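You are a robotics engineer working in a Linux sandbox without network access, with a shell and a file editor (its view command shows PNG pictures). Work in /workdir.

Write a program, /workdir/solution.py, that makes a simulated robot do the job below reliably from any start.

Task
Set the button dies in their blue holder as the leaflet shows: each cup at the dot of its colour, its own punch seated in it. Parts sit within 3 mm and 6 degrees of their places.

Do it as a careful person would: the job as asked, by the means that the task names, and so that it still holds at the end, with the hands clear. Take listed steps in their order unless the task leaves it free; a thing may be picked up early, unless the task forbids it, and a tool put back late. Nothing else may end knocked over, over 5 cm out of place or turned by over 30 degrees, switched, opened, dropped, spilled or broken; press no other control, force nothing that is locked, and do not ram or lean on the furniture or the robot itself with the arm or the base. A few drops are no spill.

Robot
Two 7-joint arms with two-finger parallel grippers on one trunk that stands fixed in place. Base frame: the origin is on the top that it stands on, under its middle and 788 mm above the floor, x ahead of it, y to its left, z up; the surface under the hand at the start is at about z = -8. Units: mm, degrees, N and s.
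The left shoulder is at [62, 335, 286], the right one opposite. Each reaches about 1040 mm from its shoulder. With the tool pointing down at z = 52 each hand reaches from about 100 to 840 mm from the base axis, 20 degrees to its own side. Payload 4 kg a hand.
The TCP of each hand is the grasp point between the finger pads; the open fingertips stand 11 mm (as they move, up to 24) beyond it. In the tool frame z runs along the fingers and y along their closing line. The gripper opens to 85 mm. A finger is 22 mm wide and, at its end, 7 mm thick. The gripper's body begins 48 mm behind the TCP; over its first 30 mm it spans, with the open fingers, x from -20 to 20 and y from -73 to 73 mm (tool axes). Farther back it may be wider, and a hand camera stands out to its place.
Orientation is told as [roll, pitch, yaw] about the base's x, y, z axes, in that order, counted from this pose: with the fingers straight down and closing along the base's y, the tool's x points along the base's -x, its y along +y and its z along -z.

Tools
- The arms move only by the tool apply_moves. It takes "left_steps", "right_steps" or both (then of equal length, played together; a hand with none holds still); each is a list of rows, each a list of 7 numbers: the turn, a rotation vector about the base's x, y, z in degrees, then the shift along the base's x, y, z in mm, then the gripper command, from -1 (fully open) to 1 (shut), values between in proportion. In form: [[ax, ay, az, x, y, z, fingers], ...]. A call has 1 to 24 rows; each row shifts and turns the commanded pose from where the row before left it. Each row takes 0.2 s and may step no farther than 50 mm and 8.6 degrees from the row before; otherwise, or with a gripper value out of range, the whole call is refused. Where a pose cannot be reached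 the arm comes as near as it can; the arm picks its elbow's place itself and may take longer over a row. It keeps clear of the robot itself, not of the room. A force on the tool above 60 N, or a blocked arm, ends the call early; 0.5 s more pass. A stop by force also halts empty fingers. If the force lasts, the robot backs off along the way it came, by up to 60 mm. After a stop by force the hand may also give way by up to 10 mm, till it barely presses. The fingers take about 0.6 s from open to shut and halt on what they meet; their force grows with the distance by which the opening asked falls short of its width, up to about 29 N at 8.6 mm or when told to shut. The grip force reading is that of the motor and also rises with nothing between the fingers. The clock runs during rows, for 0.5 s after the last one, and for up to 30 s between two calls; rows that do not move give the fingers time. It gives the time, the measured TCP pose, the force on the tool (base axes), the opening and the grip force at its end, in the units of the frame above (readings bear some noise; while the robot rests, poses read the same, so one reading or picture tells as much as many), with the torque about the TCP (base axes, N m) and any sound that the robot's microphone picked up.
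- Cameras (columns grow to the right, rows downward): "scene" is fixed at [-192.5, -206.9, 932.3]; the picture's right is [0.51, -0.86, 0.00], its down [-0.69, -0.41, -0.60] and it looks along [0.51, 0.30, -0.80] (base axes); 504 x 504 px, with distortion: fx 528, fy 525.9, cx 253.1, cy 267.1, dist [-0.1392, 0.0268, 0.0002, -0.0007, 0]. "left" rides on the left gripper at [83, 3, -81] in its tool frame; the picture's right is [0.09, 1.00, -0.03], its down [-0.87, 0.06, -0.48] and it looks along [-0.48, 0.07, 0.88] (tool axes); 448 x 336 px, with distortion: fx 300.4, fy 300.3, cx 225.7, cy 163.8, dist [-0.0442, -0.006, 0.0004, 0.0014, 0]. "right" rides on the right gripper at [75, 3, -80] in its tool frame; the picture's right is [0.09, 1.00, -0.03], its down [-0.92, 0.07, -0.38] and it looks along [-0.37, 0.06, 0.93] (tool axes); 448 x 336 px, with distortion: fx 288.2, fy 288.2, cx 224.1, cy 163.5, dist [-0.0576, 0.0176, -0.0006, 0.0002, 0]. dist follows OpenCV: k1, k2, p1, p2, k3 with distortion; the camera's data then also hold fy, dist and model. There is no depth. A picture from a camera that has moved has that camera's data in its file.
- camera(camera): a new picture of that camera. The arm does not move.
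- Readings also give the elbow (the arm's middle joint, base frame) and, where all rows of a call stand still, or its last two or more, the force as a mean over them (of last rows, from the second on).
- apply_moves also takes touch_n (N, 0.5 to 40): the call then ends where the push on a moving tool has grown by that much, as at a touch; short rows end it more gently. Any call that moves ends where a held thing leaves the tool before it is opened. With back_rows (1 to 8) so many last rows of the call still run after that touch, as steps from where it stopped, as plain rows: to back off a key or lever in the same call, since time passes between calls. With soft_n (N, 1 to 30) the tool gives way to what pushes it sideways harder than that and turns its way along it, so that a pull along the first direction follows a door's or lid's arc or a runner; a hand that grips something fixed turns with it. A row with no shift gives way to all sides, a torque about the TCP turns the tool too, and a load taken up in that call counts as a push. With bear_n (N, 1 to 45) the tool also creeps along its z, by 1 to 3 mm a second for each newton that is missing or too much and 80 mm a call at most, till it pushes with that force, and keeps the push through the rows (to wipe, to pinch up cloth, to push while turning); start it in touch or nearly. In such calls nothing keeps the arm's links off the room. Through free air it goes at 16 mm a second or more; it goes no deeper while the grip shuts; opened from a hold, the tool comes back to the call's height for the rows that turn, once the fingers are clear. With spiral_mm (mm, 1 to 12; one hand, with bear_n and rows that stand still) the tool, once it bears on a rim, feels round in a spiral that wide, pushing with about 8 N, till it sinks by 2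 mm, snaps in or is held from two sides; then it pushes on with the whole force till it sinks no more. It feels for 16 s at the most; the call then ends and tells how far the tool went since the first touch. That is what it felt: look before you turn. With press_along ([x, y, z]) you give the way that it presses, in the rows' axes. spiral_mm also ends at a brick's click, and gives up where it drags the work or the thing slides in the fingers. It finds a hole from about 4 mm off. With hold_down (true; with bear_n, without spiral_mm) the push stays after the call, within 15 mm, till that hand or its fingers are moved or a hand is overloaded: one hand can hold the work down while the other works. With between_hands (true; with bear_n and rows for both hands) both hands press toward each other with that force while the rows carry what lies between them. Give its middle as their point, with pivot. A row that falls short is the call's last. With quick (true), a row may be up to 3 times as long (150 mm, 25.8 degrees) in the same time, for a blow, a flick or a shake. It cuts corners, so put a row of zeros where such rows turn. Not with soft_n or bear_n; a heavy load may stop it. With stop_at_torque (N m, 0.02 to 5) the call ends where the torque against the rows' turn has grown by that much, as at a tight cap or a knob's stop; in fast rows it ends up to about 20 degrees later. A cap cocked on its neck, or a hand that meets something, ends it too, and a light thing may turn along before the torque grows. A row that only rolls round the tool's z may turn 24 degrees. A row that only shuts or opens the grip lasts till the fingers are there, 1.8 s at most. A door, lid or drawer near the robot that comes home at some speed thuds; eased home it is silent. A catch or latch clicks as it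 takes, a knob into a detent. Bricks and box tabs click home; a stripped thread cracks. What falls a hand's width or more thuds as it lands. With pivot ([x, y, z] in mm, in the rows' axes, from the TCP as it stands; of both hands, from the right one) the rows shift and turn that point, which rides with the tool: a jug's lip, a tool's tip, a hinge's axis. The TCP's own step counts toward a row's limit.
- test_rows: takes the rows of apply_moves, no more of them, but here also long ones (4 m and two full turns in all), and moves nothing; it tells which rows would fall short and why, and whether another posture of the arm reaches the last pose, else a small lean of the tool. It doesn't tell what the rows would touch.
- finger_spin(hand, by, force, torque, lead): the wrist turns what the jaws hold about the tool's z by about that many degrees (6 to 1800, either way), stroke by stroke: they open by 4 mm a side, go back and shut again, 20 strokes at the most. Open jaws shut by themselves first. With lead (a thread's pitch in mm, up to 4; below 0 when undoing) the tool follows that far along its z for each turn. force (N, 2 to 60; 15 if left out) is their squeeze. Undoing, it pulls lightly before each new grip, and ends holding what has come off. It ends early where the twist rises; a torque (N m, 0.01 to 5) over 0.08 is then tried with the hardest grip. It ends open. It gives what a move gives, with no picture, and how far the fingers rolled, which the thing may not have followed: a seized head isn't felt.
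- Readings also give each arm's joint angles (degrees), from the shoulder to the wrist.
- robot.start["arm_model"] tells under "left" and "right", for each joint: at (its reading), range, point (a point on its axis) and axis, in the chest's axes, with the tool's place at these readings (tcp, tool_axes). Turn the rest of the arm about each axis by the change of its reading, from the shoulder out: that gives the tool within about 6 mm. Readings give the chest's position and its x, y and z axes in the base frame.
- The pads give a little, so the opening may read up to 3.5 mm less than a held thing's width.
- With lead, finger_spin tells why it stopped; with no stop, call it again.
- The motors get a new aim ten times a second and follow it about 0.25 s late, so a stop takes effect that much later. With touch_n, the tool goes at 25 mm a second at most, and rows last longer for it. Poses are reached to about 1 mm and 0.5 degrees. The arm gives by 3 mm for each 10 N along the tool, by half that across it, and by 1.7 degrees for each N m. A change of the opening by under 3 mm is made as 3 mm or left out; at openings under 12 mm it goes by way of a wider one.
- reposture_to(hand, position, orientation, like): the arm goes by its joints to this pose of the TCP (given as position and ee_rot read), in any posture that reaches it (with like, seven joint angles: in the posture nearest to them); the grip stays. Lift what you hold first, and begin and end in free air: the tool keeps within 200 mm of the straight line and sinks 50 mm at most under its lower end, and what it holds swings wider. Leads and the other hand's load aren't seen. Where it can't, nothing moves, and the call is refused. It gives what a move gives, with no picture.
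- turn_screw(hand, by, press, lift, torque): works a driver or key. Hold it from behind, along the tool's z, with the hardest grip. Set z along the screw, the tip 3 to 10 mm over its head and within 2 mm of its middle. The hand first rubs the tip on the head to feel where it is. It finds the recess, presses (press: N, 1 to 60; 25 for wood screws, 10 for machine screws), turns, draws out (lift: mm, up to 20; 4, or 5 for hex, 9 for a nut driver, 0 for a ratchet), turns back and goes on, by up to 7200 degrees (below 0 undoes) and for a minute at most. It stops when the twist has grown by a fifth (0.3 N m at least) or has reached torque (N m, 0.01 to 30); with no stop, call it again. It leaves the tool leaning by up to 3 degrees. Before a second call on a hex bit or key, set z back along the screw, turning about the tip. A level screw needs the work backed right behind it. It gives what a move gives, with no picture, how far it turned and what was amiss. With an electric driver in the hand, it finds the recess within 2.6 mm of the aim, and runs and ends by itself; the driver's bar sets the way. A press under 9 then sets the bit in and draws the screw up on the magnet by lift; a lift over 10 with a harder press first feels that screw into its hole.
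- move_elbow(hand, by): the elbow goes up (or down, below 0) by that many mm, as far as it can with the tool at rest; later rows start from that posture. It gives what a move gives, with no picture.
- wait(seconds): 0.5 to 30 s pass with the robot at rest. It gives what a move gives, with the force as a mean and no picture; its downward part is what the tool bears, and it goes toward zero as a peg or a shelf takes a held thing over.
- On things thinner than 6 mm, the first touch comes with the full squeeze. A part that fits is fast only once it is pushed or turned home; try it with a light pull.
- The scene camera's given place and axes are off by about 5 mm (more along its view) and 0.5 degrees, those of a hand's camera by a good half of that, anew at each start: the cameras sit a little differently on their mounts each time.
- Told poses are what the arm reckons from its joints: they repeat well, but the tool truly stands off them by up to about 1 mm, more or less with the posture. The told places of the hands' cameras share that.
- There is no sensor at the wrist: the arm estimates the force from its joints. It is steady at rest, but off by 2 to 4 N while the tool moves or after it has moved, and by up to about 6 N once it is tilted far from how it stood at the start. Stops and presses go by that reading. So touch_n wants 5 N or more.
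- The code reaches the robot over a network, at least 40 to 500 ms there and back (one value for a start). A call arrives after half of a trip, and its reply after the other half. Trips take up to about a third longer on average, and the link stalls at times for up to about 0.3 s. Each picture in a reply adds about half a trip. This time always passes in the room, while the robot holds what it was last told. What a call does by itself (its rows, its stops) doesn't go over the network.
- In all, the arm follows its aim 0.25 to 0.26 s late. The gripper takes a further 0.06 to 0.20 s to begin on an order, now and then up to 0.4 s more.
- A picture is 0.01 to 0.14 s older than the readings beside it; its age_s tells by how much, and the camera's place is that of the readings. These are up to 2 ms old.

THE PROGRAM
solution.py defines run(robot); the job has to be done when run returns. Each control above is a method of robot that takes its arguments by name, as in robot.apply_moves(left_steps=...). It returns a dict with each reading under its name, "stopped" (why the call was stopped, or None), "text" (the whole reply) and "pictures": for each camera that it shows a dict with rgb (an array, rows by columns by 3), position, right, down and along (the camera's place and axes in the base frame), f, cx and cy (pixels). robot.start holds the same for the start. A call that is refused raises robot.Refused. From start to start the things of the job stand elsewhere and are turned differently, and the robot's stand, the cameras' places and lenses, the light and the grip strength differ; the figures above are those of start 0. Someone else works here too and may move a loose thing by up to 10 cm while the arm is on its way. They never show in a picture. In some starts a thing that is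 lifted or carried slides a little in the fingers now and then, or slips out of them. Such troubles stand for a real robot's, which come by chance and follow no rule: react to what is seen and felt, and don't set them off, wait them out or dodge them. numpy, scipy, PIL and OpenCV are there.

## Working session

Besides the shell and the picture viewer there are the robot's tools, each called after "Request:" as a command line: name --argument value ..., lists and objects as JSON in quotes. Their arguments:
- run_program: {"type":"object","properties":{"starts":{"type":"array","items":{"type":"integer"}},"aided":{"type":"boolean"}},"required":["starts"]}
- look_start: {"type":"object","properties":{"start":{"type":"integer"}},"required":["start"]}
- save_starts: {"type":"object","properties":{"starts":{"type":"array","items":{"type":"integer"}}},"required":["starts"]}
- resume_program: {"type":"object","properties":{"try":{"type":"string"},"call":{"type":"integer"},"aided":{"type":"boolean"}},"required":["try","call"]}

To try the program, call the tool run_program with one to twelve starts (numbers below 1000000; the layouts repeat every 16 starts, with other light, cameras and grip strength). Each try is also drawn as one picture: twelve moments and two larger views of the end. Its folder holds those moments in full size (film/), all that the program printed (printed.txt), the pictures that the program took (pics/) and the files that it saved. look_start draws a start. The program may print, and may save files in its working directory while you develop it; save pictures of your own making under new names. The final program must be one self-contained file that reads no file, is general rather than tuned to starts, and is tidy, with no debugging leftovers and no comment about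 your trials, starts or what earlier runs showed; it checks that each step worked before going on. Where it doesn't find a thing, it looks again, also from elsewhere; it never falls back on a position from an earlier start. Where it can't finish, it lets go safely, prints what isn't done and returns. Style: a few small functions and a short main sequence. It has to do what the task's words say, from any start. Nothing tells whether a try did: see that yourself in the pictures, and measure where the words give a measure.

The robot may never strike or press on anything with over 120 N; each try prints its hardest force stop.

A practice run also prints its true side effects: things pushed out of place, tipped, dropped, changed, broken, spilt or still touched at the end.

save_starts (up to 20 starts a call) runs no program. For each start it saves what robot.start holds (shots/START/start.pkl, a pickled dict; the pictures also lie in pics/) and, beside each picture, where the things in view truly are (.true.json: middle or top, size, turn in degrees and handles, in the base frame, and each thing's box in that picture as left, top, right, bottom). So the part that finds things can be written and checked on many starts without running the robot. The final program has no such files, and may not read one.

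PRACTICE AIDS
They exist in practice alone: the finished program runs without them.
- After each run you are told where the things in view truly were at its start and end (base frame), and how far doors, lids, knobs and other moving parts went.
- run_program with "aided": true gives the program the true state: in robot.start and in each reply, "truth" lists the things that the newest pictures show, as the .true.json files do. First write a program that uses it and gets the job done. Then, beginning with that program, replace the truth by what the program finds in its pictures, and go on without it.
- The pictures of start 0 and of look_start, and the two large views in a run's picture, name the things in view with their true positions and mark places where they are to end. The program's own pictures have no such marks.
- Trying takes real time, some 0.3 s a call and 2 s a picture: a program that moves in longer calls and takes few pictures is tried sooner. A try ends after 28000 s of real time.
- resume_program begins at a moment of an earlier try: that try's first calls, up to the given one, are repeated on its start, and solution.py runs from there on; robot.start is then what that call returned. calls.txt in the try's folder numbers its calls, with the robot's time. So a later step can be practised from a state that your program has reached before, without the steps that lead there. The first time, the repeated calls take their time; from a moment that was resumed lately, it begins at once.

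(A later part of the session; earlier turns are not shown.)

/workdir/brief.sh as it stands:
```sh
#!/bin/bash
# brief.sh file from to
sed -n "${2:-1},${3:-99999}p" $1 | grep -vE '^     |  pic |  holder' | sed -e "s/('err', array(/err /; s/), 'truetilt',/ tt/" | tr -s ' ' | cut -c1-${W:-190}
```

```bash
cd /workdir && ./brief.sh runs/017_start212/out.txt | grep -A12 'yellow cup: it slipped' | cut -c1-170; sed -i 's/^PDROP = .*/PDROP = 0.35/' drop.py; sed -i 's/^CAP = .*/CAP = 2400/' dev.py; cat sol.py dev.py drop.py > solution.py
```

```text
yellow cup: it slipped out of the fingers
 collars []
 NOTE yellow cup 3 ok 0.32 rival 0.18 green cup [210.9 262. 58. ] tilt 0 az 0 offseat [-84.3 127.2 -6.3] err [-0.1, -0. , 0.3] tt 0)
 NOTE yellow cup 3 ok 0.36 rival 0.19 green cup [210.7 262. 58. ] tilt 0 az 0 offseat [-84.5 127.2 -6.3] err [-0.3, 0. , 0.3] tt 0)
 PLAN yellow cup lean [0. 0. 0.] [0. 0. 8.8] w 26.7 44.7 take [ 0. 0. -159.] put [ 0. 0. -84.] goal [295.2 134.8 64.3] [0. 0. 1.] SEAT
 NOTE yellow cup 1 ok 0.36 rival 0.22 yellow punch [210.8 261.8 58. ] tilt 0 az 0 offseat [-84.4 127. -6.3] err [-0.2, -0.2, 0.3] tt 0)
 TOUCH 13.3
INSERT yellow cup slid 0.0 high -0.8
 NOTE yellow cup 1 ok seated 0.30 rival 0.20 black punch [294.8 134.4 64.3] tilt 0 az 0 offseat [-0.2 -0.1 0. ] err [-0.2, 0.4, 1.7] tt 0)
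== green cup cpu 65
 PLAN green cup lean [0. 0. 0.] [0. 0. 8.8] w 30.8 48.8 take [ 0. 0. -114.] put [ 0. 0. -84.] goal [300.5 83.8 64.3] [0. 0. 1.] SEAT
 NOTE green cup 1 ok 0.39 rival 0.22 red punch [267.5 303.7 58.1] tilt 0 az 0 offseat [-33. 219.9 -6.2] err [-0.5, -0.3, 0.4] tt 0)
 TOUCH 1.1
```

Request:
run_program --starts '[20,21,12,10,216,217]' --aided true

```text
start 20: the program ran to its end; ended at 977 s after 399 calls; force stops 0; side effects: none; picture: runs/018_start20/film.png
truly, at the start (base frame, mm): red cup die middle [323.0, 345.0, 40.0], turned -139.0 degrees; red punch die middle [259.0, -106.0, 39.0], turned 58.0 degrees; yellow cup die middle [211.0, 262.0, 40.0], turned 111.0 degrees; yellow punch die middle [373.0, -84.0, 39.0], turned 31.0 degrees; green cup die middle [268.0, 304.0, 40.0], turned -13.0 degrees; green punch die middle [379.0, -154.0, 39.0], turned 153.0 degrees; blue cup die middle [203.0, 333.0, 40.0], turned -16.0 degrees; blue punch die middle [323.0, -156.0, 39.0], turned -22.0 degrees; black cup die middle [331.0, 271.0, 40.0], turned -54.0 degrees; black punch die middle [258.0, -207.0, 39.0], turned 6.0 degrees; starch bottle trigger middle [602.0, -26.0, 175.0], turned to -0.0 degrees (shut 0.0, open 20.0); die holder middle [297.0, 77.0, 32.0], turned -84.0 degrees; green work board middle [292.0, 76.0, 16.0], turned -84.0 degrees; iron heat dial middle [403.0, 500.0, 74.0], turned to 0.0 degrees (shut 0.0, open 270.0); die set leaflet middle [504.0, 209.0, 128.0], turned -84.0 degrees; starch bottle middle [628.0, -42.0, 108.0], turned -31.0 degrees
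truly, at the end (base frame, mm): red cup die middle [290.0, 183.0, 45.0], turned -94.0 degrees; red punch die middle [290.0, 183.0, 74.0], turned 58.0 degrees; yellow cup die middle [296.0, 135.0, 45.0], turned 171.0 degrees; yellow punch die middle [296.0, 135.0, 74.0], turned 135.0 degrees; green cup die middle [301.0, 83.0, 45.0], turned 17.0 degrees; green punch die middle [301.0, 83.0, 74.0], turned 159.0 degrees; blue cup die middle [307.0, 31.0, 45.0], turned 44.0 degrees; blue punch die middle [307.0, 31.0, 74.0], turned 72.0 degrees; black cup die middle [312.0, -25.0, 45.0], turned -54.0 degrees; black punch die middle [312.0, -26.0, 74.0], turned 16.0 degrees; sewing machine start key middle [452.0, -558.0, 173.0], slid to -0.0 (shut 0.0, open 2.0); sewing machine needle bar middle [472.0, -562.0, 155.0], slid to 0.0 (shut 0.0, open 24.0); iron heat dial middle [403.0, 500.0, 74.0], turned to 0.0 degrees (shut 0.0, open 270.0); sewing machine presser foot middle [486.0, -562.0, 72.0], slid to -0.0 (shut 0.0, open 5.0); sewing machine middle [511.0, -675.0, 155.0], turned -84.0 degrees; iron middle [388.0, 499.0, 71.0], turned 6.0 degrees
truly, parts that move: starch bottle trigger turns from 0 (shut) to 20 (open) degrees: -0 at the start, -0 to -0 on the way, -0 at the end; iron heat dial turns from 0 (shut) to 270 (open) degrees: 0 at the start, 0 to 0 on the way, 0 at the end; bobbin winder start key slides from 0 (shut) to 2 (open) mm: -0 at the start, -0 to -0 on the way, -0 at the end; sewing box right lid turns from 0 (shut) to 115 (open) degrees: -0 at the start, -0 to -0 on the way, -0 at the end; sewing machine start key slides from 0 (shut) to 2 (open) mm: -0 at the start, -0 to -0 on the way, -0 at the end; sewing machine needle bar slides from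 0 (shut) to 24 (open) mm: 0 at the start, 0 to 0 on the way, 0 at the end; sewing machine presser foot slides from 0 (shut) to 5 (open) mm: -0 at the start, -0 to -0 on the way, -0 at the end
DROP blue punch
blue punch: it slipped out of the fingers
DROP yellow punch
yellow punch: it slipped out of the fingers
DROP black punch
black punch: it slipped out of the fingers
DROP green punch
green punch: the arm does not reach its place
All cups and punches are seated.
 cpu 327

start 21: the program ran to its end; ended at 871 s after 354 calls; force stops 0; side effects: none; picture: runs/018_start21/film.png
truly, at the start (base frame, mm): red cup die middle [294.0, 306.0, 41.0], turned -82.0 degrees; red punch die middle [367.0, -132.0, 41.0], turned -4.0 degrees; yellow cup die middle [188.0, 222.0, 41.0], turned 128.0 degrees; yellow punch die middle [257.0, -147.0, 41.0], turned 50.0 degrees; green cup die middle [178.0, 290.0, 41.0], turned 128.0 degrees; green punch die middle [359.0, -193.0, 41.0], turned 135.0 degrees; blue cup die middle [242.0, 264.0, 41.0], turned 50.0 degrees; blue punch die middle [316.0, -175.0, 41.0], turned -30.0 degrees; black cup die middle [304.0, 234.0, 41.0], turned -82.0 degrees; black punch die middle [239.0, -229.0, 41.0], turned -9.0 degrees; iron heat dial middle [350.0, 468.0, 77.0], turned to 0.0 degrees (shut 0.0, open 270.0); iron plug middle [612.0, 565.0, 108.0], turned -82.0 degrees; starch bottle trigger middle [625.0, -64.0, 179.0], turned to -0.0 degrees (shut 0.0, open 20.0); die holder middle [277.0, 44.0, 34.0], turned -82.0 degrees; iron middle [335.0, 466.0, 74.0], turned 8.0 degrees; die set leaflet middle [460.0, 181.0, 131.0], turned -82.0 degrees
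truly, at the end (base frame, mm): red cup die middle [267.0, 148.0, 47.0], turned 2.0 degrees; red punch die middle [267.0, 148.0, 74.0], turned -4.0 degrees; yellow cup die middle [274.0, 100.0, 47.0], turned 157.0 degrees; yellow punch die middle [274.0, 99.0, 74.0], turned 50.0 degrees; green cup die middle [281.0, 51.0, 47.0], turned -142.0 degrees; green punch die middle [281.0, 51.0, 74.0], turned -175.0 degrees; blue cup die middle [288.0, -1.0, 47.0], turned 80.0 degrees; blue punch die middle [288.0, -1.0, 74.0], turned -30.0 degrees; black cup die middle [295.0, -55.0, 47.0], turned -82.0 degrees; black punch die middle [295.0, -54.0, 74.0], turned 17.0 degrees; sewing machine start key middle [434.0, -588.0, 176.0], slid to -0.0 (shut 0.0, open 2.0); presser foot lever middle [459.0, -540.0, 184.0], turned to 48.0 degrees (shut 0.0, open 50.0); sewing machine needle bar middle [454.0, -590.0, 158.0], slid to 0.0 (shut 0.0, open 24.0); iron heat dial middle [350.0, 468.0, 77.0], turned to 0.0 degrees (shut 0.0, open 270.0); sewing machine middle [497.0, -702.0, 158.0], turned -82.0 degrees; iron middle [335.0, 466.0, 74.0], turned 8.0 degrees
truly, parts that move: iron heat dial turns from 0 (shut) to 270 (open) degrees: 0 at the start, 0 to 0 on the way, 0 at the end; starch bottle trigger turns from 0 (shut) to 20 (open) degrees: -0 at the start, -0 to -0 on the way, -0 at the end; sewing box right lid turns from 0 (shut) to 115 (open) degrees: -0 at the start, -0 to -0 on the way, -0 at the end; bobbin winder start key slides from 0 (shut) to 2 (open) mm: -0 at the start, -0 to -0 on the way, -0 at the end; sewing machine start key slides from 0 (shut) to 2 (open) mm: -0 at the start, -0 to -0 on the way, -0 at the end; presser foot lever turns from 0 (shut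) to 50 (open) degrees: 48 at the start, 48 to 48 on the way, 48 at the end; sewing machine needle bar slides from 0 (shut) to 24 (open) mm: 0 at the start, 0 to 0 on the way, 0 at the end
DROP red cup
red cup: it slipped out of the fingers
DROP yellow punch
yellow punch: the arm does not reach its place
DROP black punch
black punch: it slipped out of the fingers
DROP green punch
green punch: it slipped out of the fingers
All cups and punches are seated.
 cpu 234

start 12: the program ran to its end; ended at 1186 s after 401 calls; force stops 0; side effects: none; picture: runs/018_start12/film.png
truly, at the start (base frame, mm): red cup die middle [181.0, 267.0, 33.0], turned -159.0 degrees; red punch die middle [323.0, -113.0, 34.0], turned -156.0 degrees; yellow cup die middle [340.0, 301.0, 33.0], turned 45.0 degrees; yellow punch die middle [224.0, -108.0, 34.0], turned -157.0 degrees; green cup die middle [199.0, 316.0, 34.0], turned -159.0 degrees; green punch die middle [274.0, -157.0, 34.0], turned 166.0 degrees; blue cup die middle [258.0, 282.0, 34.0], turned 38.0 degrees; blue punch die middle [313.0, -183.0, 34.0], turned 178.0 degrees; black cup die middle [315.0, 244.0, 34.0], turned -65.0 degrees; black punch die middle [219.0, -178.0, 34.0], turned 150.0 degrees; die set leaflet middle [463.0, 173.0, 124.0], turned -90.0 degrees; die holder middle [264.0, 62.0, 27.0], turned -90.0 degrees; iron heat dial middle [392.0, 472.0, 71.0], turned to 0.0 degrees (shut 0.0, open 270.0); green work board middle [259.0, 62.0, 12.0], turned -90.0 degrees; iron middle [377.0, 472.0, 67.0], turned 0.0 degrees; starch bottle middle [576.0, -124.0, 104.0], turned -78.0 degrees
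truly, at the end (base frame, mm): red cup die middle [35.0, 271.0, 3.0], turned -14.0 degrees; red punch die middle [323.0, -113.0, 34.0], turned -156.0 degrees; yellow cup die middle [268.0, 117.0, 40.0], turned 0.0 degrees; yellow punch die middle [269.0, 117.0, 67.0], turned -157.0 degrees; green cup die middle [269.0, 67.0, 40.0], turned -83.0 degrees; green punch die middle [269.0, 67.0, 67.0], turned 166.0 degrees; blue cup die middle [269.0, 17.0, 40.0], turned 38.0 degrees; blue punch die middle [269.0, 17.0, 67.0], turned 172.0 degrees; black cup die middle [269.0, -38.0, 40.0], turned -4.0 degrees; black punch die middle [269.0, -38.0, 67.0], turned 150.0 degrees; presser foot lever middle [367.0, -541.0, 178.0], turned to 48.0 degrees (shut 0.0, open 50.0); sewing machine needle bar middle [356.0, -591.0, 151.0], slid to 0.0 (shut 0.0, open 24.0); sewing machine middle [383.0, -708.0, 152.0], turned -90.0 degrees; iron heat dial middle [392.0, 472.0, 71.0], turned to 0.0 degrees (shut 0.0, open 270.0); sewing machine stitch dial middle [300.0, -843.0, 147.0], turned to 0.0 degrees (shut 0.0, open 120.0); iron middle [377.0, 472.0, 67.0], turned 0.0 degrees
truly, parts that move: iron heat dial turns from 0 (shut) to 270 (open) degrees: 0 at the start, 0 to 0 on the way, 0 at the end; sewing box right lid turns from 0 (shut) to 115 (open) degrees: -0 at the start, -0 to -0 on the way, -0 at the end; bobbin winder start key slides from 0 (shut) to 2 (open) mm: -0 at the start, -0 to -0 on the way, -0 at the end; presser foot lever turns from 0 (shut) to 50 (open) degrees: 48 at the start, 48 to 48 on the way, 48 at the end; sewing machine needle bar slides from 0 (shut) to 24 (open) mm: 0 at the start, 0 to 0 on the way, 0 at the end; sewing machine stitch dial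 turns from 0 (shut) to 120 (open) degrees: 0 at the start, 0 to 0 on the way, 0 at the end
DROP red cup
red cup: it slipped out of the fingers
red cup: the fingers cannot get at it
DROP black cup
black cup: it slipped out of the fingers
black cup: it is not where it was
red cup: the fingers cannot get at it
red cup: the fingers cannot get at it
DROP blue punch
blue punch: it slipped out of the fingers
Not seated: red cup, red punch
 cpu 446

start 10: the program ran to its end; ended at 2048 s after 554 calls; force stops 0; side effects: dr punch yellow on the floor; picture: runs/018_start10/film.png
truly, at the start (base frame, mm): red cup die middle [433.0, 227.0, 32.0], turned 47.0 degrees; red punch die middle [239.0, -173.0, 33.0], turned 104.0 degrees; yellow cup die middle [287.0, 198.0, 33.0], turned -100.0 degrees; yellow punch die middle [354.0, -184.0, 33.0], turned -38.0 degrees; green cup die middle [351.0, 221.0, 33.0], turned 3.0 degrees; green punch die middle [280.0, -227.0, 33.0], turned -24.0 degrees; blue cup die middle [299.0, 264.0, 33.0], turned -64.0 degrees; blue punch die middle [340.0, -237.0, 33.0], turned -168.0 degrees; black cup die middle [400.0, 175.0, 33.0], turned -100.0 degrees; black punch die middle [198.0, -233.0, 33.0], turned -6.0 degrees; sewing box right lid middle [680.0, 668.0, 96.0], turned to -0.0 degrees (shut 0.0, open 115.0); coat button middle [413.0, 612.0, -2.0], turned -112.0 degrees; coat button middle [418.0, 642.0, -2.0], turned -113.0 degrees; button dish middle [400.0, 630.0, 4.0], turned 170.0 degrees; iron heat dial middle [516.0, 387.0, 70.0], turned to 0.0 degrees (shut 0.0, open 270.0); coat button middle [382.0, 617.0, -2.0], turned -88.0 degrees
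truly, at the end (base frame, mm): red cup die middle [355.0, 119.0, 54.0], turned 39.0 degrees; red punch die middle [274.0, 48.0, 33.0], turned 126.0 degrees; yellow cup die middle [334.0, 57.0, 39.0], turned -109.0 degrees; green cup die middle [325.0, 8.0, 39.0], turned 2.0 degrees; green punch die middle [325.0, 8.0, 66.0], turned -22.0 degrees; blue cup die middle [316.0, -42.0, 39.0], turned -79.0 degrees; blue punch die middle [340.0, -237.0, 33.0], turned -168.0 degrees; black cup die middle [307.0, -95.0, 39.0], turned -100.0 degrees; black punch die middle [307.0, -95.0, 66.0], turned -36.0 degrees; die holder middle [320.0, 4.0, 26.0], turned -100.0 degrees; green work board middle [314.0, 6.0, 11.0], turned -100.0 degrees; die set leaflet middle [534.0, 80.0, 124.0], turned -100.0 degrees; presser foot lever middle [316.0, -607.0, 177.0], turned to 48.0 degrees (shut 0.0, open 50.0); sewing machine needle bar middle [296.0, -654.0, 151.0], slid to 0.0 (shut 0.0, open 24.0); starch bottle trigger middle [631.0, -196.0, 171.0], turned to -0.0 degrees (shut 0.0, open 20.0); starch bottle middle [608.0, -216.0, 103.0], turned -138.0 degrees
truly, parts that move: sewing box right lid turns from 0 (shut) to 115 (open) degrees: -0 at the start, -0 to -0 on the way, -0 at the end; iron heat dial turns from 0 (shut) to 270 (open) degrees: 0 at the start, 0 to 0 on the way, 0 at the end; bobbin winder start key slides from 0 (shut) to 2 (open) mm: -0 at the start, -0 to -0 on the way, -0 at the end; presser foot lever turns from 0 (shut) to 50 (open) degrees: 48 at the start, 48 to 48 on the way, 48 at the end; sewing machine needle bar slides from 0 (shut) to 24 (open) mm: 0 at the start, 0 to 0 on the way, 0 at the end; starch bottle trigger turns from 0 (shut) to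 20 (open) degrees: -0 at the start, -0 to -0 on the way, -0 at the end
red cup: it slipped out of the fingers
DROP red punch
red punch: it slipped out of the fingers
red punch: it is not where it was
red punch: it will not go in
green punch: it slipped out of the fingers
DROP yellow punch
yellow punch: it slipped out of the fingers
Traceback (most recent call last):
cv2.error: OpenCV(4.12.0) /io/opencv/modules/imgproc/src/imgwarp.cpp:1703: error: (-215:Assertion fa

 cpu 962

start 216: the program ran to its end; ended at 1587 s after 559 calls; force stops 0; side effects: none; picture: runs/018_start216/film.png
truly, at the start (base frame, mm): red cup die middle [337.0, 373.0, 35.0], turned 166.0 degrees; red punch die middle [372.0, -65.0, 34.0], turned -48.0 degrees; yellow cup die middle [224.0, 297.0, 35.0], turned -87.0 degrees; yellow punch die middle [243.0, -60.0, 34.0], turned 147.0 degrees; green cup die middle [220.0, 366.0, 35.0], turned -97.0 degrees; green punch die middle [310.0, -123.0, 34.0], turned 172.0 degrees; blue cup die middle [281.0, 335.0, 35.0], turned -87.0 degrees; blue punch die middle [364.0, -159.0, 34.0], turned -13.0 degrees; black cup die middle [341.0, 300.0, 35.0], turned -87.0 degrees; black punch die middle [249.0, -150.0, 34.0], turned -166.0 degrees; iron heat dial middle [406.0, 529.0, 70.0], turned to 0.0 degrees (shut 0.0, open 270.0); die holder middle [299.0, 112.0, 27.0], turned -87.0 degrees; green work board middle [294.0, 112.0, 12.0], turned -87.0 degrees; iron plug middle [675.0, 604.0, 101.0], turned -87.0 degrees; die set leaflet middle [492.0, 233.0, 124.0], turned -87.0 degrees; iron middle [391.0, 528.0, 67.0], turned 3.0 degrees
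truly, at the end (base frame, mm): red cup die middle [298.0, 217.0, 40.0], turned -144.0 degrees; red punch die middle [297.0, 217.0, 68.0], turned -48.0 degrees; yellow cup die middle [301.0, 168.0, 40.0], turned -87.0 degrees; yellow punch die middle [301.0, 168.0, 68.0], turned 148.0 degrees; green cup die middle [303.0, 118.0, 40.0], turned -127.0 degrees; green punch die middle [303.0, 117.0, 68.0], turned -30.0 degrees; blue cup die middle [306.0, 66.0, 40.0], turned -161.0 degrees; blue punch die middle [306.0, 66.0, 68.0], turned -13.0 degrees; black cup die middle [309.0, 11.0, 40.0], turned -118.0 degrees; black punch die middle [309.0, 12.0, 68.0], turned -166.0 degrees; presser foot lever middle [432.0, -485.0, 177.0], turned to 48.0 degrees (shut 0.0, open 50.0); sewing machine needle bar middle [424.0, -535.0, 151.0], slid to 0.0 (shut 0.0, open 24.0); sewing machine middle [457.0, -650.0, 151.0], turned -87.0 degrees; iron heat dial middle [406.0, 529.0, 70.0], turned to 0.0 degrees (shut 0.0, open 270.0); sewing machine stitch dial middle [381.0, -790.0, 146.0], turned to 0.0 degrees (shut 0.0, open 120.0); iron middle [391.0, 528.0, 67.0], turned 3.0 degrees
truly, parts that move: iron heat dial turns from 0 (shut) to 270 (open) degrees: 0 at the start, 0 to 0 on the way, 0 at the end; bobbin winder start key slides from 0 (shut) to 2 (open) mm: -0 at the start, -0 to -0 on the way, -0 at the end; starch bottle trigger turns from 0 (shut) to 20 (open) degrees: -0 at the start, -0 to -0 on the way, -0 at the end; sewing machine presser foot slides from 0 (shut) to 5 (open) mm: -0 at the start, -0 to -0 on the way, -0 at the end; presser foot lever turns from 0 (shut) to 50 (open) degrees: 48 at the start, 48 to 48 on the way, 48 at the end; sewing machine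 needle bar slides from 0 (shut) to 24 (open) mm: 0 at the start, 0 to 0 on the way, 0 at the end; sewing machine stitch dial turns from 0 (shut) to 120 (open) degrees: 0 at the start, 0 to 0 on the way, 0 at the end
DROP blue cup
blue cup: it slipped out of the fingers
DROP black cup
black cup: it slipped out of the fingers
black cup: it will not go in
DROP red cup
red cup: it slipped out of the fingers
red cup: it will not go in
DROP green punch
green punch: it slipped out of the fingers
green punch: it is not where it was
All cups and punches are seated.
 cpu 564

start 217: the program ran to its end; ended at 726 s after 296 calls; force stops 0; side effects: none; picture: runs/018_start217/film.png
truly, at the start (base frame, mm): red cup die middle [332.0, 276.0, 38.0], turned -97.0 degrees; red punch die middle [183.0, -149.0, 37.0], turned -165.0 degrees; yellow cup die middle [208.0, 222.0, 38.0], turned -43.0 degrees; yellow punch die middle [264.0, -150.0, 37.0], turned -21.0 degrees; green cup die middle [216.0, 290.0, 38.0], turned -97.0 degrees; green punch die middle [214.0, -179.0, 37.0], turned -140.0 degrees; blue cup die middle [271.0, 249.0, 38.0], turned -164.0 degrees; blue punch die middle [296.0, -224.0, 37.0], turned 122.0 degrees; black cup die middle [323.0, 204.0, 38.0], turned -97.0 degrees; black punch die middle [149.0, -230.0, 37.0], turned -144.0 degrees; die set leaflet middle [460.0, 112.0, 127.0], turned -97.0 degrees; iron heat dial middle [428.0, 419.0, 73.0], turned to 0.0 degrees (shut 0.0, open 270.0); starch bottle trigger middle [527.0, -162.0, 175.0], turned to -0.0 degrees (shut 0.0, open 20.0); die holder middle [249.0, 27.0, 30.0], turned -97.0 degrees; green work board middle [244.0, 28.0, 15.0], turned -97.0 degrees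; iron middle [413.0, 420.0, 70.0], turned -7.0 degrees
truly, at the end (base frame, mm): red cup die middle [266.0, 129.0, 43.0], turned -45.0 degrees; red punch die middle [267.0, 129.0, 71.0], turned 180.0 degrees; yellow cup die middle [261.0, 82.0, 43.0], turned -43.0 degrees; yellow punch die middle [261.0, 82.0, 71.0], turned -19.0 degrees; green cup die middle [254.0, 33.0, 43.0], turned -37.0 degrees; green punch die middle [254.0, 33.0, 71.0], turned -140.0 degrees; blue cup die middle [248.0, -19.0, 43.0], turned -164.0 degrees; blue punch die middle [248.0, -19.0, 71.0], turned 122.0 degrees; black cup die middle [241.0, -73.0, 43.0], turned -97.0 degrees; black punch die middle [241.0, -74.0, 71.0], turned 96.0 degrees; presser foot lever middle [275.0, -584.0, 181.0], turned to 48.0 degrees (shut 0.0, open 50.0); sewing machine needle bar middle [257.0, -632.0, 154.0], slid to 0.0 (shut 0.0, open 24.0); sewing machine middle [270.0, -751.0, 154.0], turned -97.0 degrees; iron heat dial middle [428.0, 419.0, 73.0], turned to 0.0 degrees (shut 0.0, open 270.0); bobbin winder spindle middle [418.0, -462.0, 38.0], turned to -0.0 degrees (shut 0.0, open 360.0); bobbin winder start key middle [382.0, -427.0, 37.0], slid to -0.0 (shut 0.0, open 2.0)
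truly, parts that move: iron heat dial turns from 0 (shut) to 270 (open) degrees: 0 at the start, 0 to 0 on the way, 0 at the end; starch bottle trigger turns from 0 (shut) to 20 (open) degrees: -0 at the start, -0 to -0 on the way, -0 at the end; presser foot lever turns from 0 (shut) to 50 (open) degrees: 48 at the start, 48 to 48 on the way, 48 at the end; sewing machine needle bar slides from 0 (shut) to 24 (open) mm: 0 at the start, 0 to 0 on the way, 0 at the end; bobbin winder spindle turns from 0 (shut) to 360 (open) degrees: -0 at the start, -0 to -0 on the way, -0 at the end; bobbin winder start key slides from 0 (shut) to 2 (open) mm: -0 at the start, -0 to -0 on the way, -0 at the end
DROP red cup
red cup: it slipped out of the fingers
DROP yellow punch
yellow punch: the arm does not reach its place
All cups and punches are seated.
 cpu 167
```

```bash
cd /workdir; b() { ./brief.sh $1 | sed -e 's/offseat \[[^]]*\]//; s/lean \[[^]]*\] //' | grep -v collars; }; b runs/018_start10/out.txt | sed -n '/== red punch/,/== green punch/p' | cut -c1-160; grep -A30 Traceback runs/018_start10/out.txt | grep -E 'File|Error' | tail -8; tail -4 runs/018_start10/out.txt | cut -c1-250; echo; b runs/018_start216/out.txt | sed -n '/== black cup/,/CAL/p' | cut -c1-160 | head -48
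```

```text
== red punch cpu 111
 PLAN red punch [ 0. 0. 26.5] w 11.1 29.1 take [ 0. 0. 80.4] put [ 0. 0. 80.4] goal [340. 104.6 70.9] [0. 0. 1.] SEAT
 NOTE red punch 1 ok 0.41 rival 0.19 red cup [ 238.5 -172.3 36.8] tilt 0 az 0  err [-0.5, 0.7, 0.5] tt 0)
DROP red punch
red punch: it slipped out of the fingers
 ELBOW [-50.8 27.1 -76.8 134.1 -24. 19.9 101. ] [334.8 98.6 210.6]
 NOTE red punch 3 NO 0.27 rival 0.28 red cup [411.5 184. 18. ] tilt 137 az 36  err [247.7, -93.3, 18.4] tt 90)
 NOTE red punch 3 NO 0.27 rival 0.28 red cup [411.6 184.1 18.2] tilt 128 az 38  err [247.5, -93.5, 18.2] tt 90)
 NOTE red punch 3 NO 0.23 rival 0.19 green cup [405.8 179.5 24.2] tilt 45 az -142  err [245.7, -95. , 19.9] tt 90)
 NOTE red punch 3 NO 0.21 rival 0.20 yellow punch [405.8 179.9 24.1] tilt 134 az 23  err [241.6, -97. , 24.4] tt 90)
 NOTE red punch 3 NO 0.20 rival 0.23 yellow punch [282.8 205. 24. ] tilt 136 az 136  err [122.4, -72.6, 24.4] tt 90)
 NOTE red punch 3 NO 0.20 rival 0.23 yellow punch [282.8 205. 24.1] tilt 136 az 135  err [122.4, -72.6, 24.5] tt 90)
 NOTE red punch 3 NO 0.20 rival 0.24 black punch [354. 229.2 24.3] tilt 132 az 51  err [190.5, -48.8, 24.5] tt 90)
 NOTE red punch 3 NO 0.19 rival 0.22 yellow punch [349.3 229.4 24.2] tilt 135 az 110  err [188.1, -48.7, 24.6] tt 90)
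 NOTE red punch 3 NO 0.19 rival 0.20 yellow punch [398.5 180.5 27.2] tilt 138 az 79  err [236.1, -97.6, 27.7] tt 90)
 NOTE red punch 3 NO 0.19 rival 0.24 yellow punch [350.2 229. 24.3] tilt 139 az 102  err [188.6, -49.1, 24.7] tt 90)
 NOTE red punch 3 NO 0.19 rival 0.24 black punch [357.2 232.1 19.2] tilt 141 az 61  err [194.2, -45.7, 19.8] tt 90)
 NOTE red punch 3 NO 0.18 rival 0.21 yellow punch [350. 219.1 33.6] tilt 50 az -96  err [188.3, -54.4, 29.5] tt 90)
 NOTE red punch 3 NO 0.18 rival 0.23 yellow punch [283.7 204.7 25.4] tilt 127 az 110  err [122.7, -73.8, 25.3] tt 90)
 NOTE red punch 3 NO 0.22 rival 0.19 green cup [394.2 145.7 16.9] tilt 57 az -132  err [ 234.1, -128.3, 13.1] tt 90)
 NOTE red punch 3 NO 0.23 rival 0.27 green cup [278.3 274.7 6.5] tilt 140 az 143  err [117.9, -2.6, 7. ] tt 90)
 NOTE red punch 3 NO 0.20 rival 0.21 black punch [292.2 269.1 24. ] tilt 44 az -34  err [128.3, -5.6, 19.6] tt 90)
 NOTE red punch 3 NO 0.19 rival 0.23 black punch [417.8 245.6 24.9] tilt 142 az -6  err [253.8, -30.2, 25.5] tt 90)
 NOTE red punch 3 ok 0.19 rival 0.14 red cup [396.7 139.1 26.9] tilt 95 az -49  err [ 232.5, -134.4, 25.2] tt 90)
 NOTE red punch 3 ok 0.25 rival 0.13 yellow punch [397.9 138.2 27.1] tilt 89 az -50  err [ 233.8, -135.3, 25. ] tt 90)
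 PLAN red punch [20.8 0. 14.7] w 11.1 19.1 take [ 0. 1.2 130.3] put [ -0. 0. -129.6] goal [261.9 54.7 27.1] [0.6 0.8 0. ] SPOT
 NOTE red punch 1 NO 0.18 rival 0.00 [398.1 137.4 27.1] tilt 89 az -50  err [ 234. , -136.1, 25. ] tt 90)
red punch: it is not where it was
 NOTE red punch 3 NO 0.32 rival 0.23 red cup [539.6 21. -18.7] tilt 50 az 151  err [ 379.8, -256.2, -22.8] tt 90)
 NOTE red punch 3 NO 0.28 rival 0.26 red cup [278.4 204.7 21.6] tilt 140 az 141  err [118. , -72.6, 22.1] tt 90)
 NOTE red punch 3 NO 0.28 rival 0.26 yellow punch [278.2 204.8 21.6] tilt 140 az 143  err [117.9, -72.5, 22.1] tt 90)
 NOTE red punch 3 NO 0.25 rival 0.26 red cup [278.3 204.5 22.5] tilt 123 az 148  err [118.6, -72.9, 22.3] tt 90)
 NOTE red punch 3 NO 0.23 rival 0.21 blue cup [280.9 203. 24.4] tilt 48 az -42  err [117.1, -71.4, 20.2] tt 90)
 NOTE red punch 3 NO 0.23 rival 0.24 red cup [537.4 22. -17. ] tilt 128 az -22  err [ 373., -253., -17.] tt 90)
 NOTE red punch 3 NO 0.22 rival 0.22 yellow cup [285.3 196.6 32. ] tilt 47 az -51  err [121.8, -77.5, 27.7] tt 90)
 NOTE red punch 3 NO 0.21 rival 0.24 blue punch [282. 195.6 28.8] tilt 135 az -178  err [122.3, -80.3, 29.1] tt 90)
 NOTE red punch 3 NO 0.21 rival 0.22 green punch [404.6 180.7 20.9] tilt 36 az -125  err [243.7, -93.8, 16.2] tt 90)
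 NOTE red punch 3 NO 0.21 rival 0.25 yellow punch [345.3 228. 24. ] tilt 136 az 142  err [185.1, -49.4, 24.4] tt 90)
 NOTE red punch 3 NO 0.20 rival 0.20 yellow punch [395.9 181.3 23.1] tilt 41 az -64  err [233. , -92.7, 18.7] tt 90)
 NOTE red punch 3 NO 0.20 rival 0.20 green punch [395.8 180.5 22.4] tilt 35 az -57  err [232.8, -93.9, 17.8] tt 90)
 NOTE red punch 3 NO 0.20 rival 0.21 black cup [408.9 247.5 31.8] tilt 38 az -130  err [248.2, -26.9, 27.2] tt 90)
 NOTE red punch 3 NO 0.19 rival 0.25 yellow punch [346. 227.4 25.2] tilt 128 az 111  err [184.9, -51.1, 25.2] tt 90)
 NOTE red punch 3 NO 0.19 rival 0.25 yellow punch [346. 227.5 25.3] tilt 128 az 111  err [184.9, -50.9, 25.3] tt 90)
 NOTE red punch 3 NO 0.19 rival 0.21 black punch [414.1 252.4 24.1] tilt 137 az 55  err [250.8, -25.4, 24.5] tt 90)
 NOTE red punch 3 NO 0.19 rival 0.27 black punch [414.9 252.7 23.1] tilt 138 az 46  err [251.4, -24.9, 23.5] tt 90)
 NOTE red punch 3 NO 0.18 rival 0.23 blue cup [289.2 205.1 27.1] tilt 125 az 97  err [127.5, -73.6, 27. ] tt 90)
 NOTE red punch 3 NO 0.18 rival 0.20 red cup [410.9 252.3 26.4] tilt 122 az 89  err [248.9, -26.5, 26.1] tt 90)
 NOTE red punch 3 NO 0.22 rival 0.26 green cup [277.7 275.4 5.8] tilt 140 az 142  err [117.3, -1.9, 6.3] tt 90)
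 NOTE red punch 3 NO 0.20 rival 0.22 black punch [418. 245.2 24.5] tilt 143 az -13  err [254.1, -30.4, 25.1] tt 90)
 NOTE red punch 3 NO 0.20 rival 0.22 black punch [418. 245.2 24.5] tilt 143 az -11  err [254.1, -30.4, 25.1] tt 90)
 NOTE red punch 3 ok 0.20 rival 0.13 yellow cup [397.1 138.6 27. ] tilt 91 az -49  err [ 233. , -135. , 25.1] tt 90)
 NOTE red punch 3 ok 0.26 rival 0.14 yellow punch [397.9 138.8 26.3] tilt 91 az -49  err [ 233.8, -134.7, 24.4] tt 90)
 PLAN red punch [20.8 0. 14.7] w 11.1 19.1 take [-15. -1.1 131.1] put [ 0. 0. 20.4] goal [ 235.3 -102. 27.1] [-0.9 -0.3 0. ] SPOT
 NOTE red punch 1 ok 0.26 rival 0.13 yellow punch [397.8 139.2 26.3] tilt 91 az -49  err [ 233.6, -134.3, 24.4] tt 90)
 TOUCH -0.8
 ELBOW [ 47. 40.2 -36. 97.8 29.3 51.8 65.2] [ 222.3 -107.9 107.5]
 NOTE red punch 3 NO 0.23 rival 0.23 blue cup [328.5 -33.6 43.1] tilt 134 az 36  err [ 164.6, -311. , 43.3] tt 90)
 NOTE red punch 3 NO 0.23 rival 0.23 blue cup [328.4 -33.6 43.2] tilt 134 az 36  err [ 164.5, -311. , 43.5] tt 90)
 NOTE red punch 3 ok 0.21 rival 0.12 red cup [ 235.8 -100.8 25.8] tilt 89 az -159  err [ 76.9, -375.7, 23.8] tt 90)
 NOTE red punch 3 ok 0.25 rival 0.11 yellow punch [ 235.8 -100.9 26.5] tilt 92 az -160  err [ 76.9, -375.8, 24.6] tt 90)
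 PLAN red punch [-17.9 0. 4.3] w 22.9 40.9 take [ 0. 36.7 -160.3] put [ 0. -55. 50.4] goal [342.4 102.6 70.9] [0. 0. 1.] SEAT
 NOTE red punch 1 ok 0.27 rival 0.15 yellow cup [ 235.6 -101. 26.5] tilt 92 az -160  err [ 76.6, -375.9, 24.6] tt 90)
 TOUCH -4.5
INSERT red punch slid 0.0 high -4.5
 NOTE red punch 1 NO 0.03 rival 0.00 [343.1 100.7 70.9] tilt 0 az 0  err [ 181.1, -175.3, 65.6] tt 90)
 NOTE red punch 3 NO 0.29 rival 0.23 black punch [419.1 253.3 22.1] tilt 49 az -130  err [258.7, -20.8, 17.9] tt 90)
 NOTE red punch 3 NO 0.26 rival 0.18 yellow punch [340.8 104.8 56.4] tilt 0 az 0  err [ 178.8, -171.2, 51.2] tt 90)
 NOTE red punch 3 NO 0.25 rival 0.20 green cup [407.9 181.3 20.3] tilt 41 az -139  err [247.5, -93.3, 15.8] tt 90)
 NOTE red punch 3 NO 0.24 rival 0.32 red cup [339.9 105.2 42.9] tilt 174 az 135  err [ 178.1, -171. , 44.2] tt 90)
 NOTE red punch 3 NO 0.22 rival 0.32 red cup [340.3 105.8 38.1] tilt 165 az 149  err [ 179. , -170.6, 39.2] tt 90)
 NOTE red punch 3 NO 0.20 rival 0.29 black punch [405.3 180.1 23.8] tilt 137 az 26  err [241.3, -96.8, 24.2] tt 90)
 NOTE red punch 3 NO 0.20 rival 0.24 black punch [399.8 182.2 24. ] tilt 44 az -92  err [237.9, -91.5, 19.6] tt 90)
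 NOTE red punch 3 NO 0.20 rival 0.25 black punch [349.2 229.2 24. ] tilt 140 az 110  err [187.9, -48.8, 24.5] tt 90)
 NOTE red punch 3 NO 0.20 rival 0.25 black punch [349.2 229.2 24. ] tilt 140 az 110  err [187.9, -48.7, 24.5] tt 90)
 NOTE red punch 3 NO 0.20 rival 0.20 red cup [323.1 2.9 50.2] tilt 144 az -93  err [ 161.2, -271.2, 50.8] tt 90)
 NOTE red punch 3 NO 0.19 rival 0.25 yellow punch [282.4 204.5 24.5] tilt 135 az 140  err [122.2, -73. , 24.9] tt 90)
 NOTE red punch 3 NO 0.19 rival 0.21 yellow punch [348. 223.5 32.1] tilt 38 az -126  err [187.2, -50.8, 27.5] tt 90)
 NOTE red punch 3 NO 0.19 rival 0.23 yellow punch [349.8 218.8 34.1] tilt 49 az -94  err [187.9, -54.7, 29.9] tt 90)
 NOTE red punch 3 NO 0.19 rival 0.23 yellow punch [352.8 228.6 23.7] tilt 142 az 51  err [189.5, -48.9, 24.2] tt 90)
 NOTE red punch 3 NO 0.19 rival 0.26 yellow punch [352. 228.9 24.5] tilt 138 az 69  err [189.2, -49.2, 25. ] tt 90)
 NOTE red punch 3 NO 0.19 rival 0.21 yellow punch [397.7 181.1 27.5] tilt 128 az 85  err [235.5, -97.5, 27.5] tt 90)
 NOTE red punch 3 NO 0.18 rival 0.24 yellow punch [282.5 204.9 24.8] tilt 123 az 115  err [121.7, -73.5, 24.6] tt 90)
 NOTE red punch 3 NO 0.18 rival 0.20 red cup [322.2 1.8 50. ] tilt 135 az -109  err [ 160.9, -272. , 50.3] tt 90)
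 NOTE red punch 3 NO 0.18 rival 0.24 yellow punch [282.9 203.9 25.5] tilt 126 az 113  err [121.9, -74.5, 25.5] tt 90)
 NOTE red punch 3 NO 0.18 rival 0.25 black punch [356.2 232.1 17.7] tilt 145 az 64  err [193.4, -45.6, 18.4] tt 90)
 NOTE red punch 3 NO 0.27 rival 0.16 yellow punch [341.1 104.4 56.8] tilt 0 az 0  err [ 179.1, -171.6, 51.5] tt 90)
 NOTE red punch 3 NO 0.24 rival 0.32 red cup [341.9 104.2 43.3] tilt 174 az -27  err [ 179.6, -171.6, 44.5] tt 90)
 NOTE red punch 3 NO 0.28 rival 0.18 yellow punch [339.9 104.3 55.6] tilt 0 az 0  err [ 177.9, -171.7, 50.3] tt 90)
 NOTE red punch 3 NO 0.23 rival 0.28 green cup [277.7 275.2 5.9] tilt 139 az 141  err [117.3, -2.1, 6.4] tt 90)
 NOTE red punch 3 NO 0.22 rival 0.34 red cup [340.7 102.8 43.3] tilt 172 az -48  err [ 178.4, -172.9, 44.5] tt 90)
 NOTE red punch 3 NO 0.19 rival 0.21 black punch [417.9 245.6 24.7] tilt 142 az -8  err [253.9, -30.1, 25.2] tt 90)
 NOTE red punch 3 NO 0.19 rival 0.22 black punch [417.9 247. 23.7] tilt 38 az -156  err [257.7, -28.2, 19.1] tt 90)
 NOTE red punch 3 NO 0.18 rival 0.20 black punch [417.8 248.2 24.4] tilt 138 az 46  err [254.3, -29.4, 24.8] tt 90)
 NOTE red punch 3 NO 0.18 rival 0.22 yellow punch [293. 269.9 24.6] tilt 138 az 123  err [132.2, -8. , 25. ] tt 90)
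 NOTE red punch 3 NO 0.23 rival 0.22 red cup [331.2 7.5 50.2] tilt 135 az -3  err [ 166.9, -268.4, 50.5] tt 90)
 NOTE red punch 3 NO 0.23 rival 0.22 red cup [331. 7.4 50.2] tilt 136 az -3  err [ 166.7, -268.5, 50.6] tt 90)
 NOTE red punch 3 NO 0.23 rival 0.26 blue punch [325.8 -45.3 47.5] tilt 123 az -6  err [ 161. , -321. , 47.3] tt 90)
 NOTE red punch 3 NO 0.23 rival 0.27 blue punch [325.7 -45.3 47.5] tilt 123 az -6  err [ 161. , -321. , 47.3] tt 90)
 NOTE red punch 3 NO 0.20 rival 0.23 green cup [323.5 8.3 56.5] tilt 52 az -180  err [ 164. , -267.7, 52.5] tt 90)
 NOTE red punch 3 NO 0.19 rival 0.33 blue cup [316. -44. 54.3] tilt 56 az 171  err [ 156.6, -320.4, 50.5] tt 90)
 NOTE red punch 3 NO 0.19 rival 0.30 yellow punch [333.7 57.7 35.5] tilt 175 az 36  err [ 171.5, -218.5, 36.7] tt 90)
 HOLDER NOT FOLLOWED
 NOTE red punch 3 NO 0.39 rival 0.29 black punch [362.6 225.6 17.6] tilt 44 az -159  err [202.7, -49.6, 13.2] tt 90)
 NOTE red punch 3 NO 0.39 rival 0.29 black punch [362.3 225.5 18. ] tilt 44 az -159  err [202.4, -49.7, 13.6] tt 90)
 NOTE red punch 3 NO 0.39 rival 0.29 black punch [363.3 226. 16.4] tilt 42 az -157  err [203.3, -49.1, 12. ] tt 90)
 NOTE red punch 3 NO 0.33 rival 0.36 red cup [367.8 227.7 11.1] tilt 137 az 22  err [203.7, -49.1, 11.5] tt 90)
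 NOTE red punch 3 NO 0.28 rival 0.24 red cup [343.1 219.3 39.2] tilt 43 az -131  err [182.6, -55. , 34.8] tt 90)
 NOTE red punch 3 ok 0.27 rival 0.13 yellow punch [161.7 272.3 3.4] tilt 88 az -87  err [-0.5, -0.4, 1.3] tt 90)
 NOTE red punch 3 ok 0.31 rival 0.15 yellow punch [161.8 271.9 3.4] tilt 90 az -87  err [-0.4, -0.8, 1.4] tt 90)
 PLAN red punch [20.3 0. 18.8] w 11.1 19.1 take [ 15.5 -14.5 88.9] put [ -0. -15. -129.6] goal [261.9 54.7 27.1] [0.6 0.8 0. ] SPOT
 NOTE red punch 1 ok 0.35 rival 0.15 yellow punch [161.8 272.8 3.4] tilt 90 az -87  err [-0.4, 0.1, 1.4] tt 90)
 TOUCH -0.7
 NOTE red punch 3 ok 0.27 rival 0.13 yellow punch [262.9 55.4 26.4] tilt 91 az 49  err [-0.3, 0.9, 0.5] tt 90)
 NOTE red punch 3 ok 0.28 rival 0.12 yellow punch [262.8 55.1 26.3] tilt 93 az 48  err [-0.4, 0.6, 0.5] tt 90)
 PLAN red punch [-17.9 0. -1.7] w 22.9 40.9 take [ 0. 37.9 48.3] put [ 0. -55. 50.4] goal [341.9 103.1 70.9] [0. 0. 1.] SEAT
 NOTE red punch 1 ok 0.26 rival 0.12 yellow punch [261.8 55.7 26.3] tilt 93 az 48  err [-1.4, 1.3, 0.5] tt 90)
 TOUCH 22.6
INSERT red punch slid 0.0 high 13.0
 TOUCH 13.1
INSERT red punch slid 0.0 high 5.9
red punch: it will not go in
 TOUCH 23.2
== green punch cpu 618
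  File "solution.py", line 979, in g
  File "solution.py", line 914, in set_die
  File "solution.py", line 706, in find_die
  File "solution.py", line 979, in g
  File "solution.py", line 450, in note_collars
  File "solution.py", line 360, in search
  File "solution.py", line 360, in <genexpr>
  File "solution.py", line 348, in guesses
           ~~~~~~~~~^^^^^^^^^^^^^^^^^^^^^^^^^^^^^^^^^^^^^^^^^^^^^^^^^^^^^^^^^^^^^^^^^
cv2.error: OpenCV(4.12.0) /io/opencv/modules/imgproc/src/imgwarp.cpp:1703: error: (-215:Assertion failed) !_map1.empty() in function 'remap'



== black cup cpu 107
 PLAN black cup [0. 0. 7.2] w 38.9 56.9 take [ 0. 0. -86.6] put [ 0. 0. -86.6] goal [310. 11.1 58.2] [0. 0. 1.] SEAT
 NOTE black cup 1 ok 0.30 rival 0.25 black punch [341.9 300. 52.6] tilt 0 az 0  err [0.9, 0. , 0.3] tt 0)
DROP black cup
black cup: it slipped out of the fingers
 NOTE black cup 3 ok 0.29 rival 0.23 black punch [245.7 94.6 50.9] tilt 0 az 0  err [-1.3, 1.6, 0.6] tt 5)
 NOTE black cup 3 ok 0.30 rival 0.18 black punch [245.9 94.3 50.9] tilt 0 az 0  err [-1.1, 1.3, 0.6] tt 5)
 PLAN black cup [0. 0. 7.2] w 38.9 56.9 take [0. 0. 3.4] put [ 0. 0. -86.6] goal [310.1 11.5 58.2] [0. 0. 1.] SEAT
 NOTE black cup 1 ok 0.32 rival 0.23 black punch [245.9 94.4 50.9] tilt 0 az 0  err [-1.1, 1.4, 0.6] tt 5)
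 TOUCH 15.3
INSERT black cup slid -0.5 high 3.7
 TOUCH 15.1
INSERT black cup slid 0.0 high 6.1
black cup: it will not go in
 TOUCH 35.3
 NOTE black cup 3 ok 0.32 rival 0.19 black punch [231.9 104.8 50.1] tilt 0 az 0  err [ 0.9, -0.2, -0.2] tt 0)
 NOTE black cup 3 ok 0.36 rival 0.19 black punch [231.8 104.9 50.4] tilt 0 az 0  err [ 0.8, -0.1, 0.1] tt 0)
 PLAN black cup [0. 0. 7.2] w 38.9 56.9 take [ 0. 0. -146.6] put [ 0. 0. -86.6] goal [310.1 11.3 58.2] [0. 0. 1.] SEAT
 NOTE black cup 1 ok 0.41 rival 0.26 black punch [231.7 104.9 50.4] tilt 0 az 0  err [ 0.7, -0.1, 0.1] tt 0)
 TOUCH -0.2
INSERT black cup slid -0.5 high -0.2
 NOTE black cup 1 ok seated 0.30 rival 0.23 blue cup [310.2 11.4 58.2] tilt 0 az 0  err [1.2, 0.4, 0.9] tt 0)
== red cup cpu 181
 PLAN red cup [4.1 0. 8.6] w 23.4 41.4 take [ 0. 15. -86.6] put [ 0. 15. -86.6] goal [297.9 216.2 58.2] [0. 0. 1.] SEAT
 NOTE red cup 1 ok 0.24 rival 0.21 red punch [337.8 373.1 52.7] tilt 0 az 0  err [0.8, 0.1, 0.4] tt 0)
DROP red cup
red cup: it slipped out of the fingers
 NOTE red cup 3 ok 0.32 rival 0.18 yellow cup [186.6 254.1 26.7] tilt 91 az 138  err [ 0.5, 0.6, -0.2] tt 90)
 NOTE red cup 3 ok 0.29 rival 0.17 yellow cup [186.6 254.1 27. ] tilt 91 az 140  err [0.8, 1. , 0.3] tt 90)
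 PLAN red cup [-20.8 0. -12.6] w 23.4 41.4 take [ -0. 1.1 140. ] put [ -0. -0. -176.6] goal [230.3 148.3 27.4] [-1. -0.1 0. ] SPOT
 NOTE red cup 1 ok 0.30 rival 0.15 yellow cup [186.5 254. 27. ] tilt 91 az 140  err [0.7, 0.9, 0.3] tt 90)
 TOUCH 17.1
 NOTE red cup 3 ok 0.24 rival 0.14 yellow cup [227.1 147.5 26.6] tilt 91 az -174  err [ 0.3, 0.2, -0.2] tt 90)
 NOTE red cup 3 ok 0.26 rival 0.13 yellow cup [227.4 148. 26.6] tilt 91 az -177  err [ 0.7, -0.2, -0.2] tt 90)
 PLAN red cup [17.9 0. 6.4] w 23.4 41.4 take [ -0. -35.6 2.8] put [ 0. 55. -56.6] goal [298. 216.3 58.2] [0. 0. 1.] SEAT
 NOTE red cup 1 ok 0.28 rival 0.15 red punch [228.8 148.3 26.6] tilt 91 az -177  err [ 2.1, 0.2, -0.2] tt 90)
 HOLDER NOT FOLLOWED
 HOLDER NOT FOLLOWED
red cup: it will not go in
 TOUCH 32.9
 ELBOW [ 3.1 62. -56. 113.6 -25.5 17.7 111.7] [239.6 133.4 112.8]
 NOTE red cup 3 ok 0.33 rival 0.14 yellow cup [230.6 148.3 50.1] tilt 0 az 0  err [ 0.6, 0.3, -0.2] tt 0)
 ELBOW [ 92.2 52.4 42.7 60.7 -26.1 88.7 32.4] [224.1 191.4 168.2]
 NOTE red cup 3 ok 0.35 rival 0.14 red punch [230.8 148.3 50.1] tilt 0 az 0  err [ 0.8, 0.3, -0.2] tt 0)
 PLAN red cup [0. 0. 7.2] w 23.4 41.4 take [ 0. 0. -146.6] put [ 0. 0. -86.6] goal [298. 216.2 58.2] [0. 0. 1.] SEAT
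 NOTE red cup 1 ok 0.42 rival 0.19 green cup [230.6 148.1 50.1] tilt 0 az 0  err [ 0.6, 0.1, -0.2] tt 0)
 TOUCH -0.3
INSERT red cup slid -1.0 high -0.3
```

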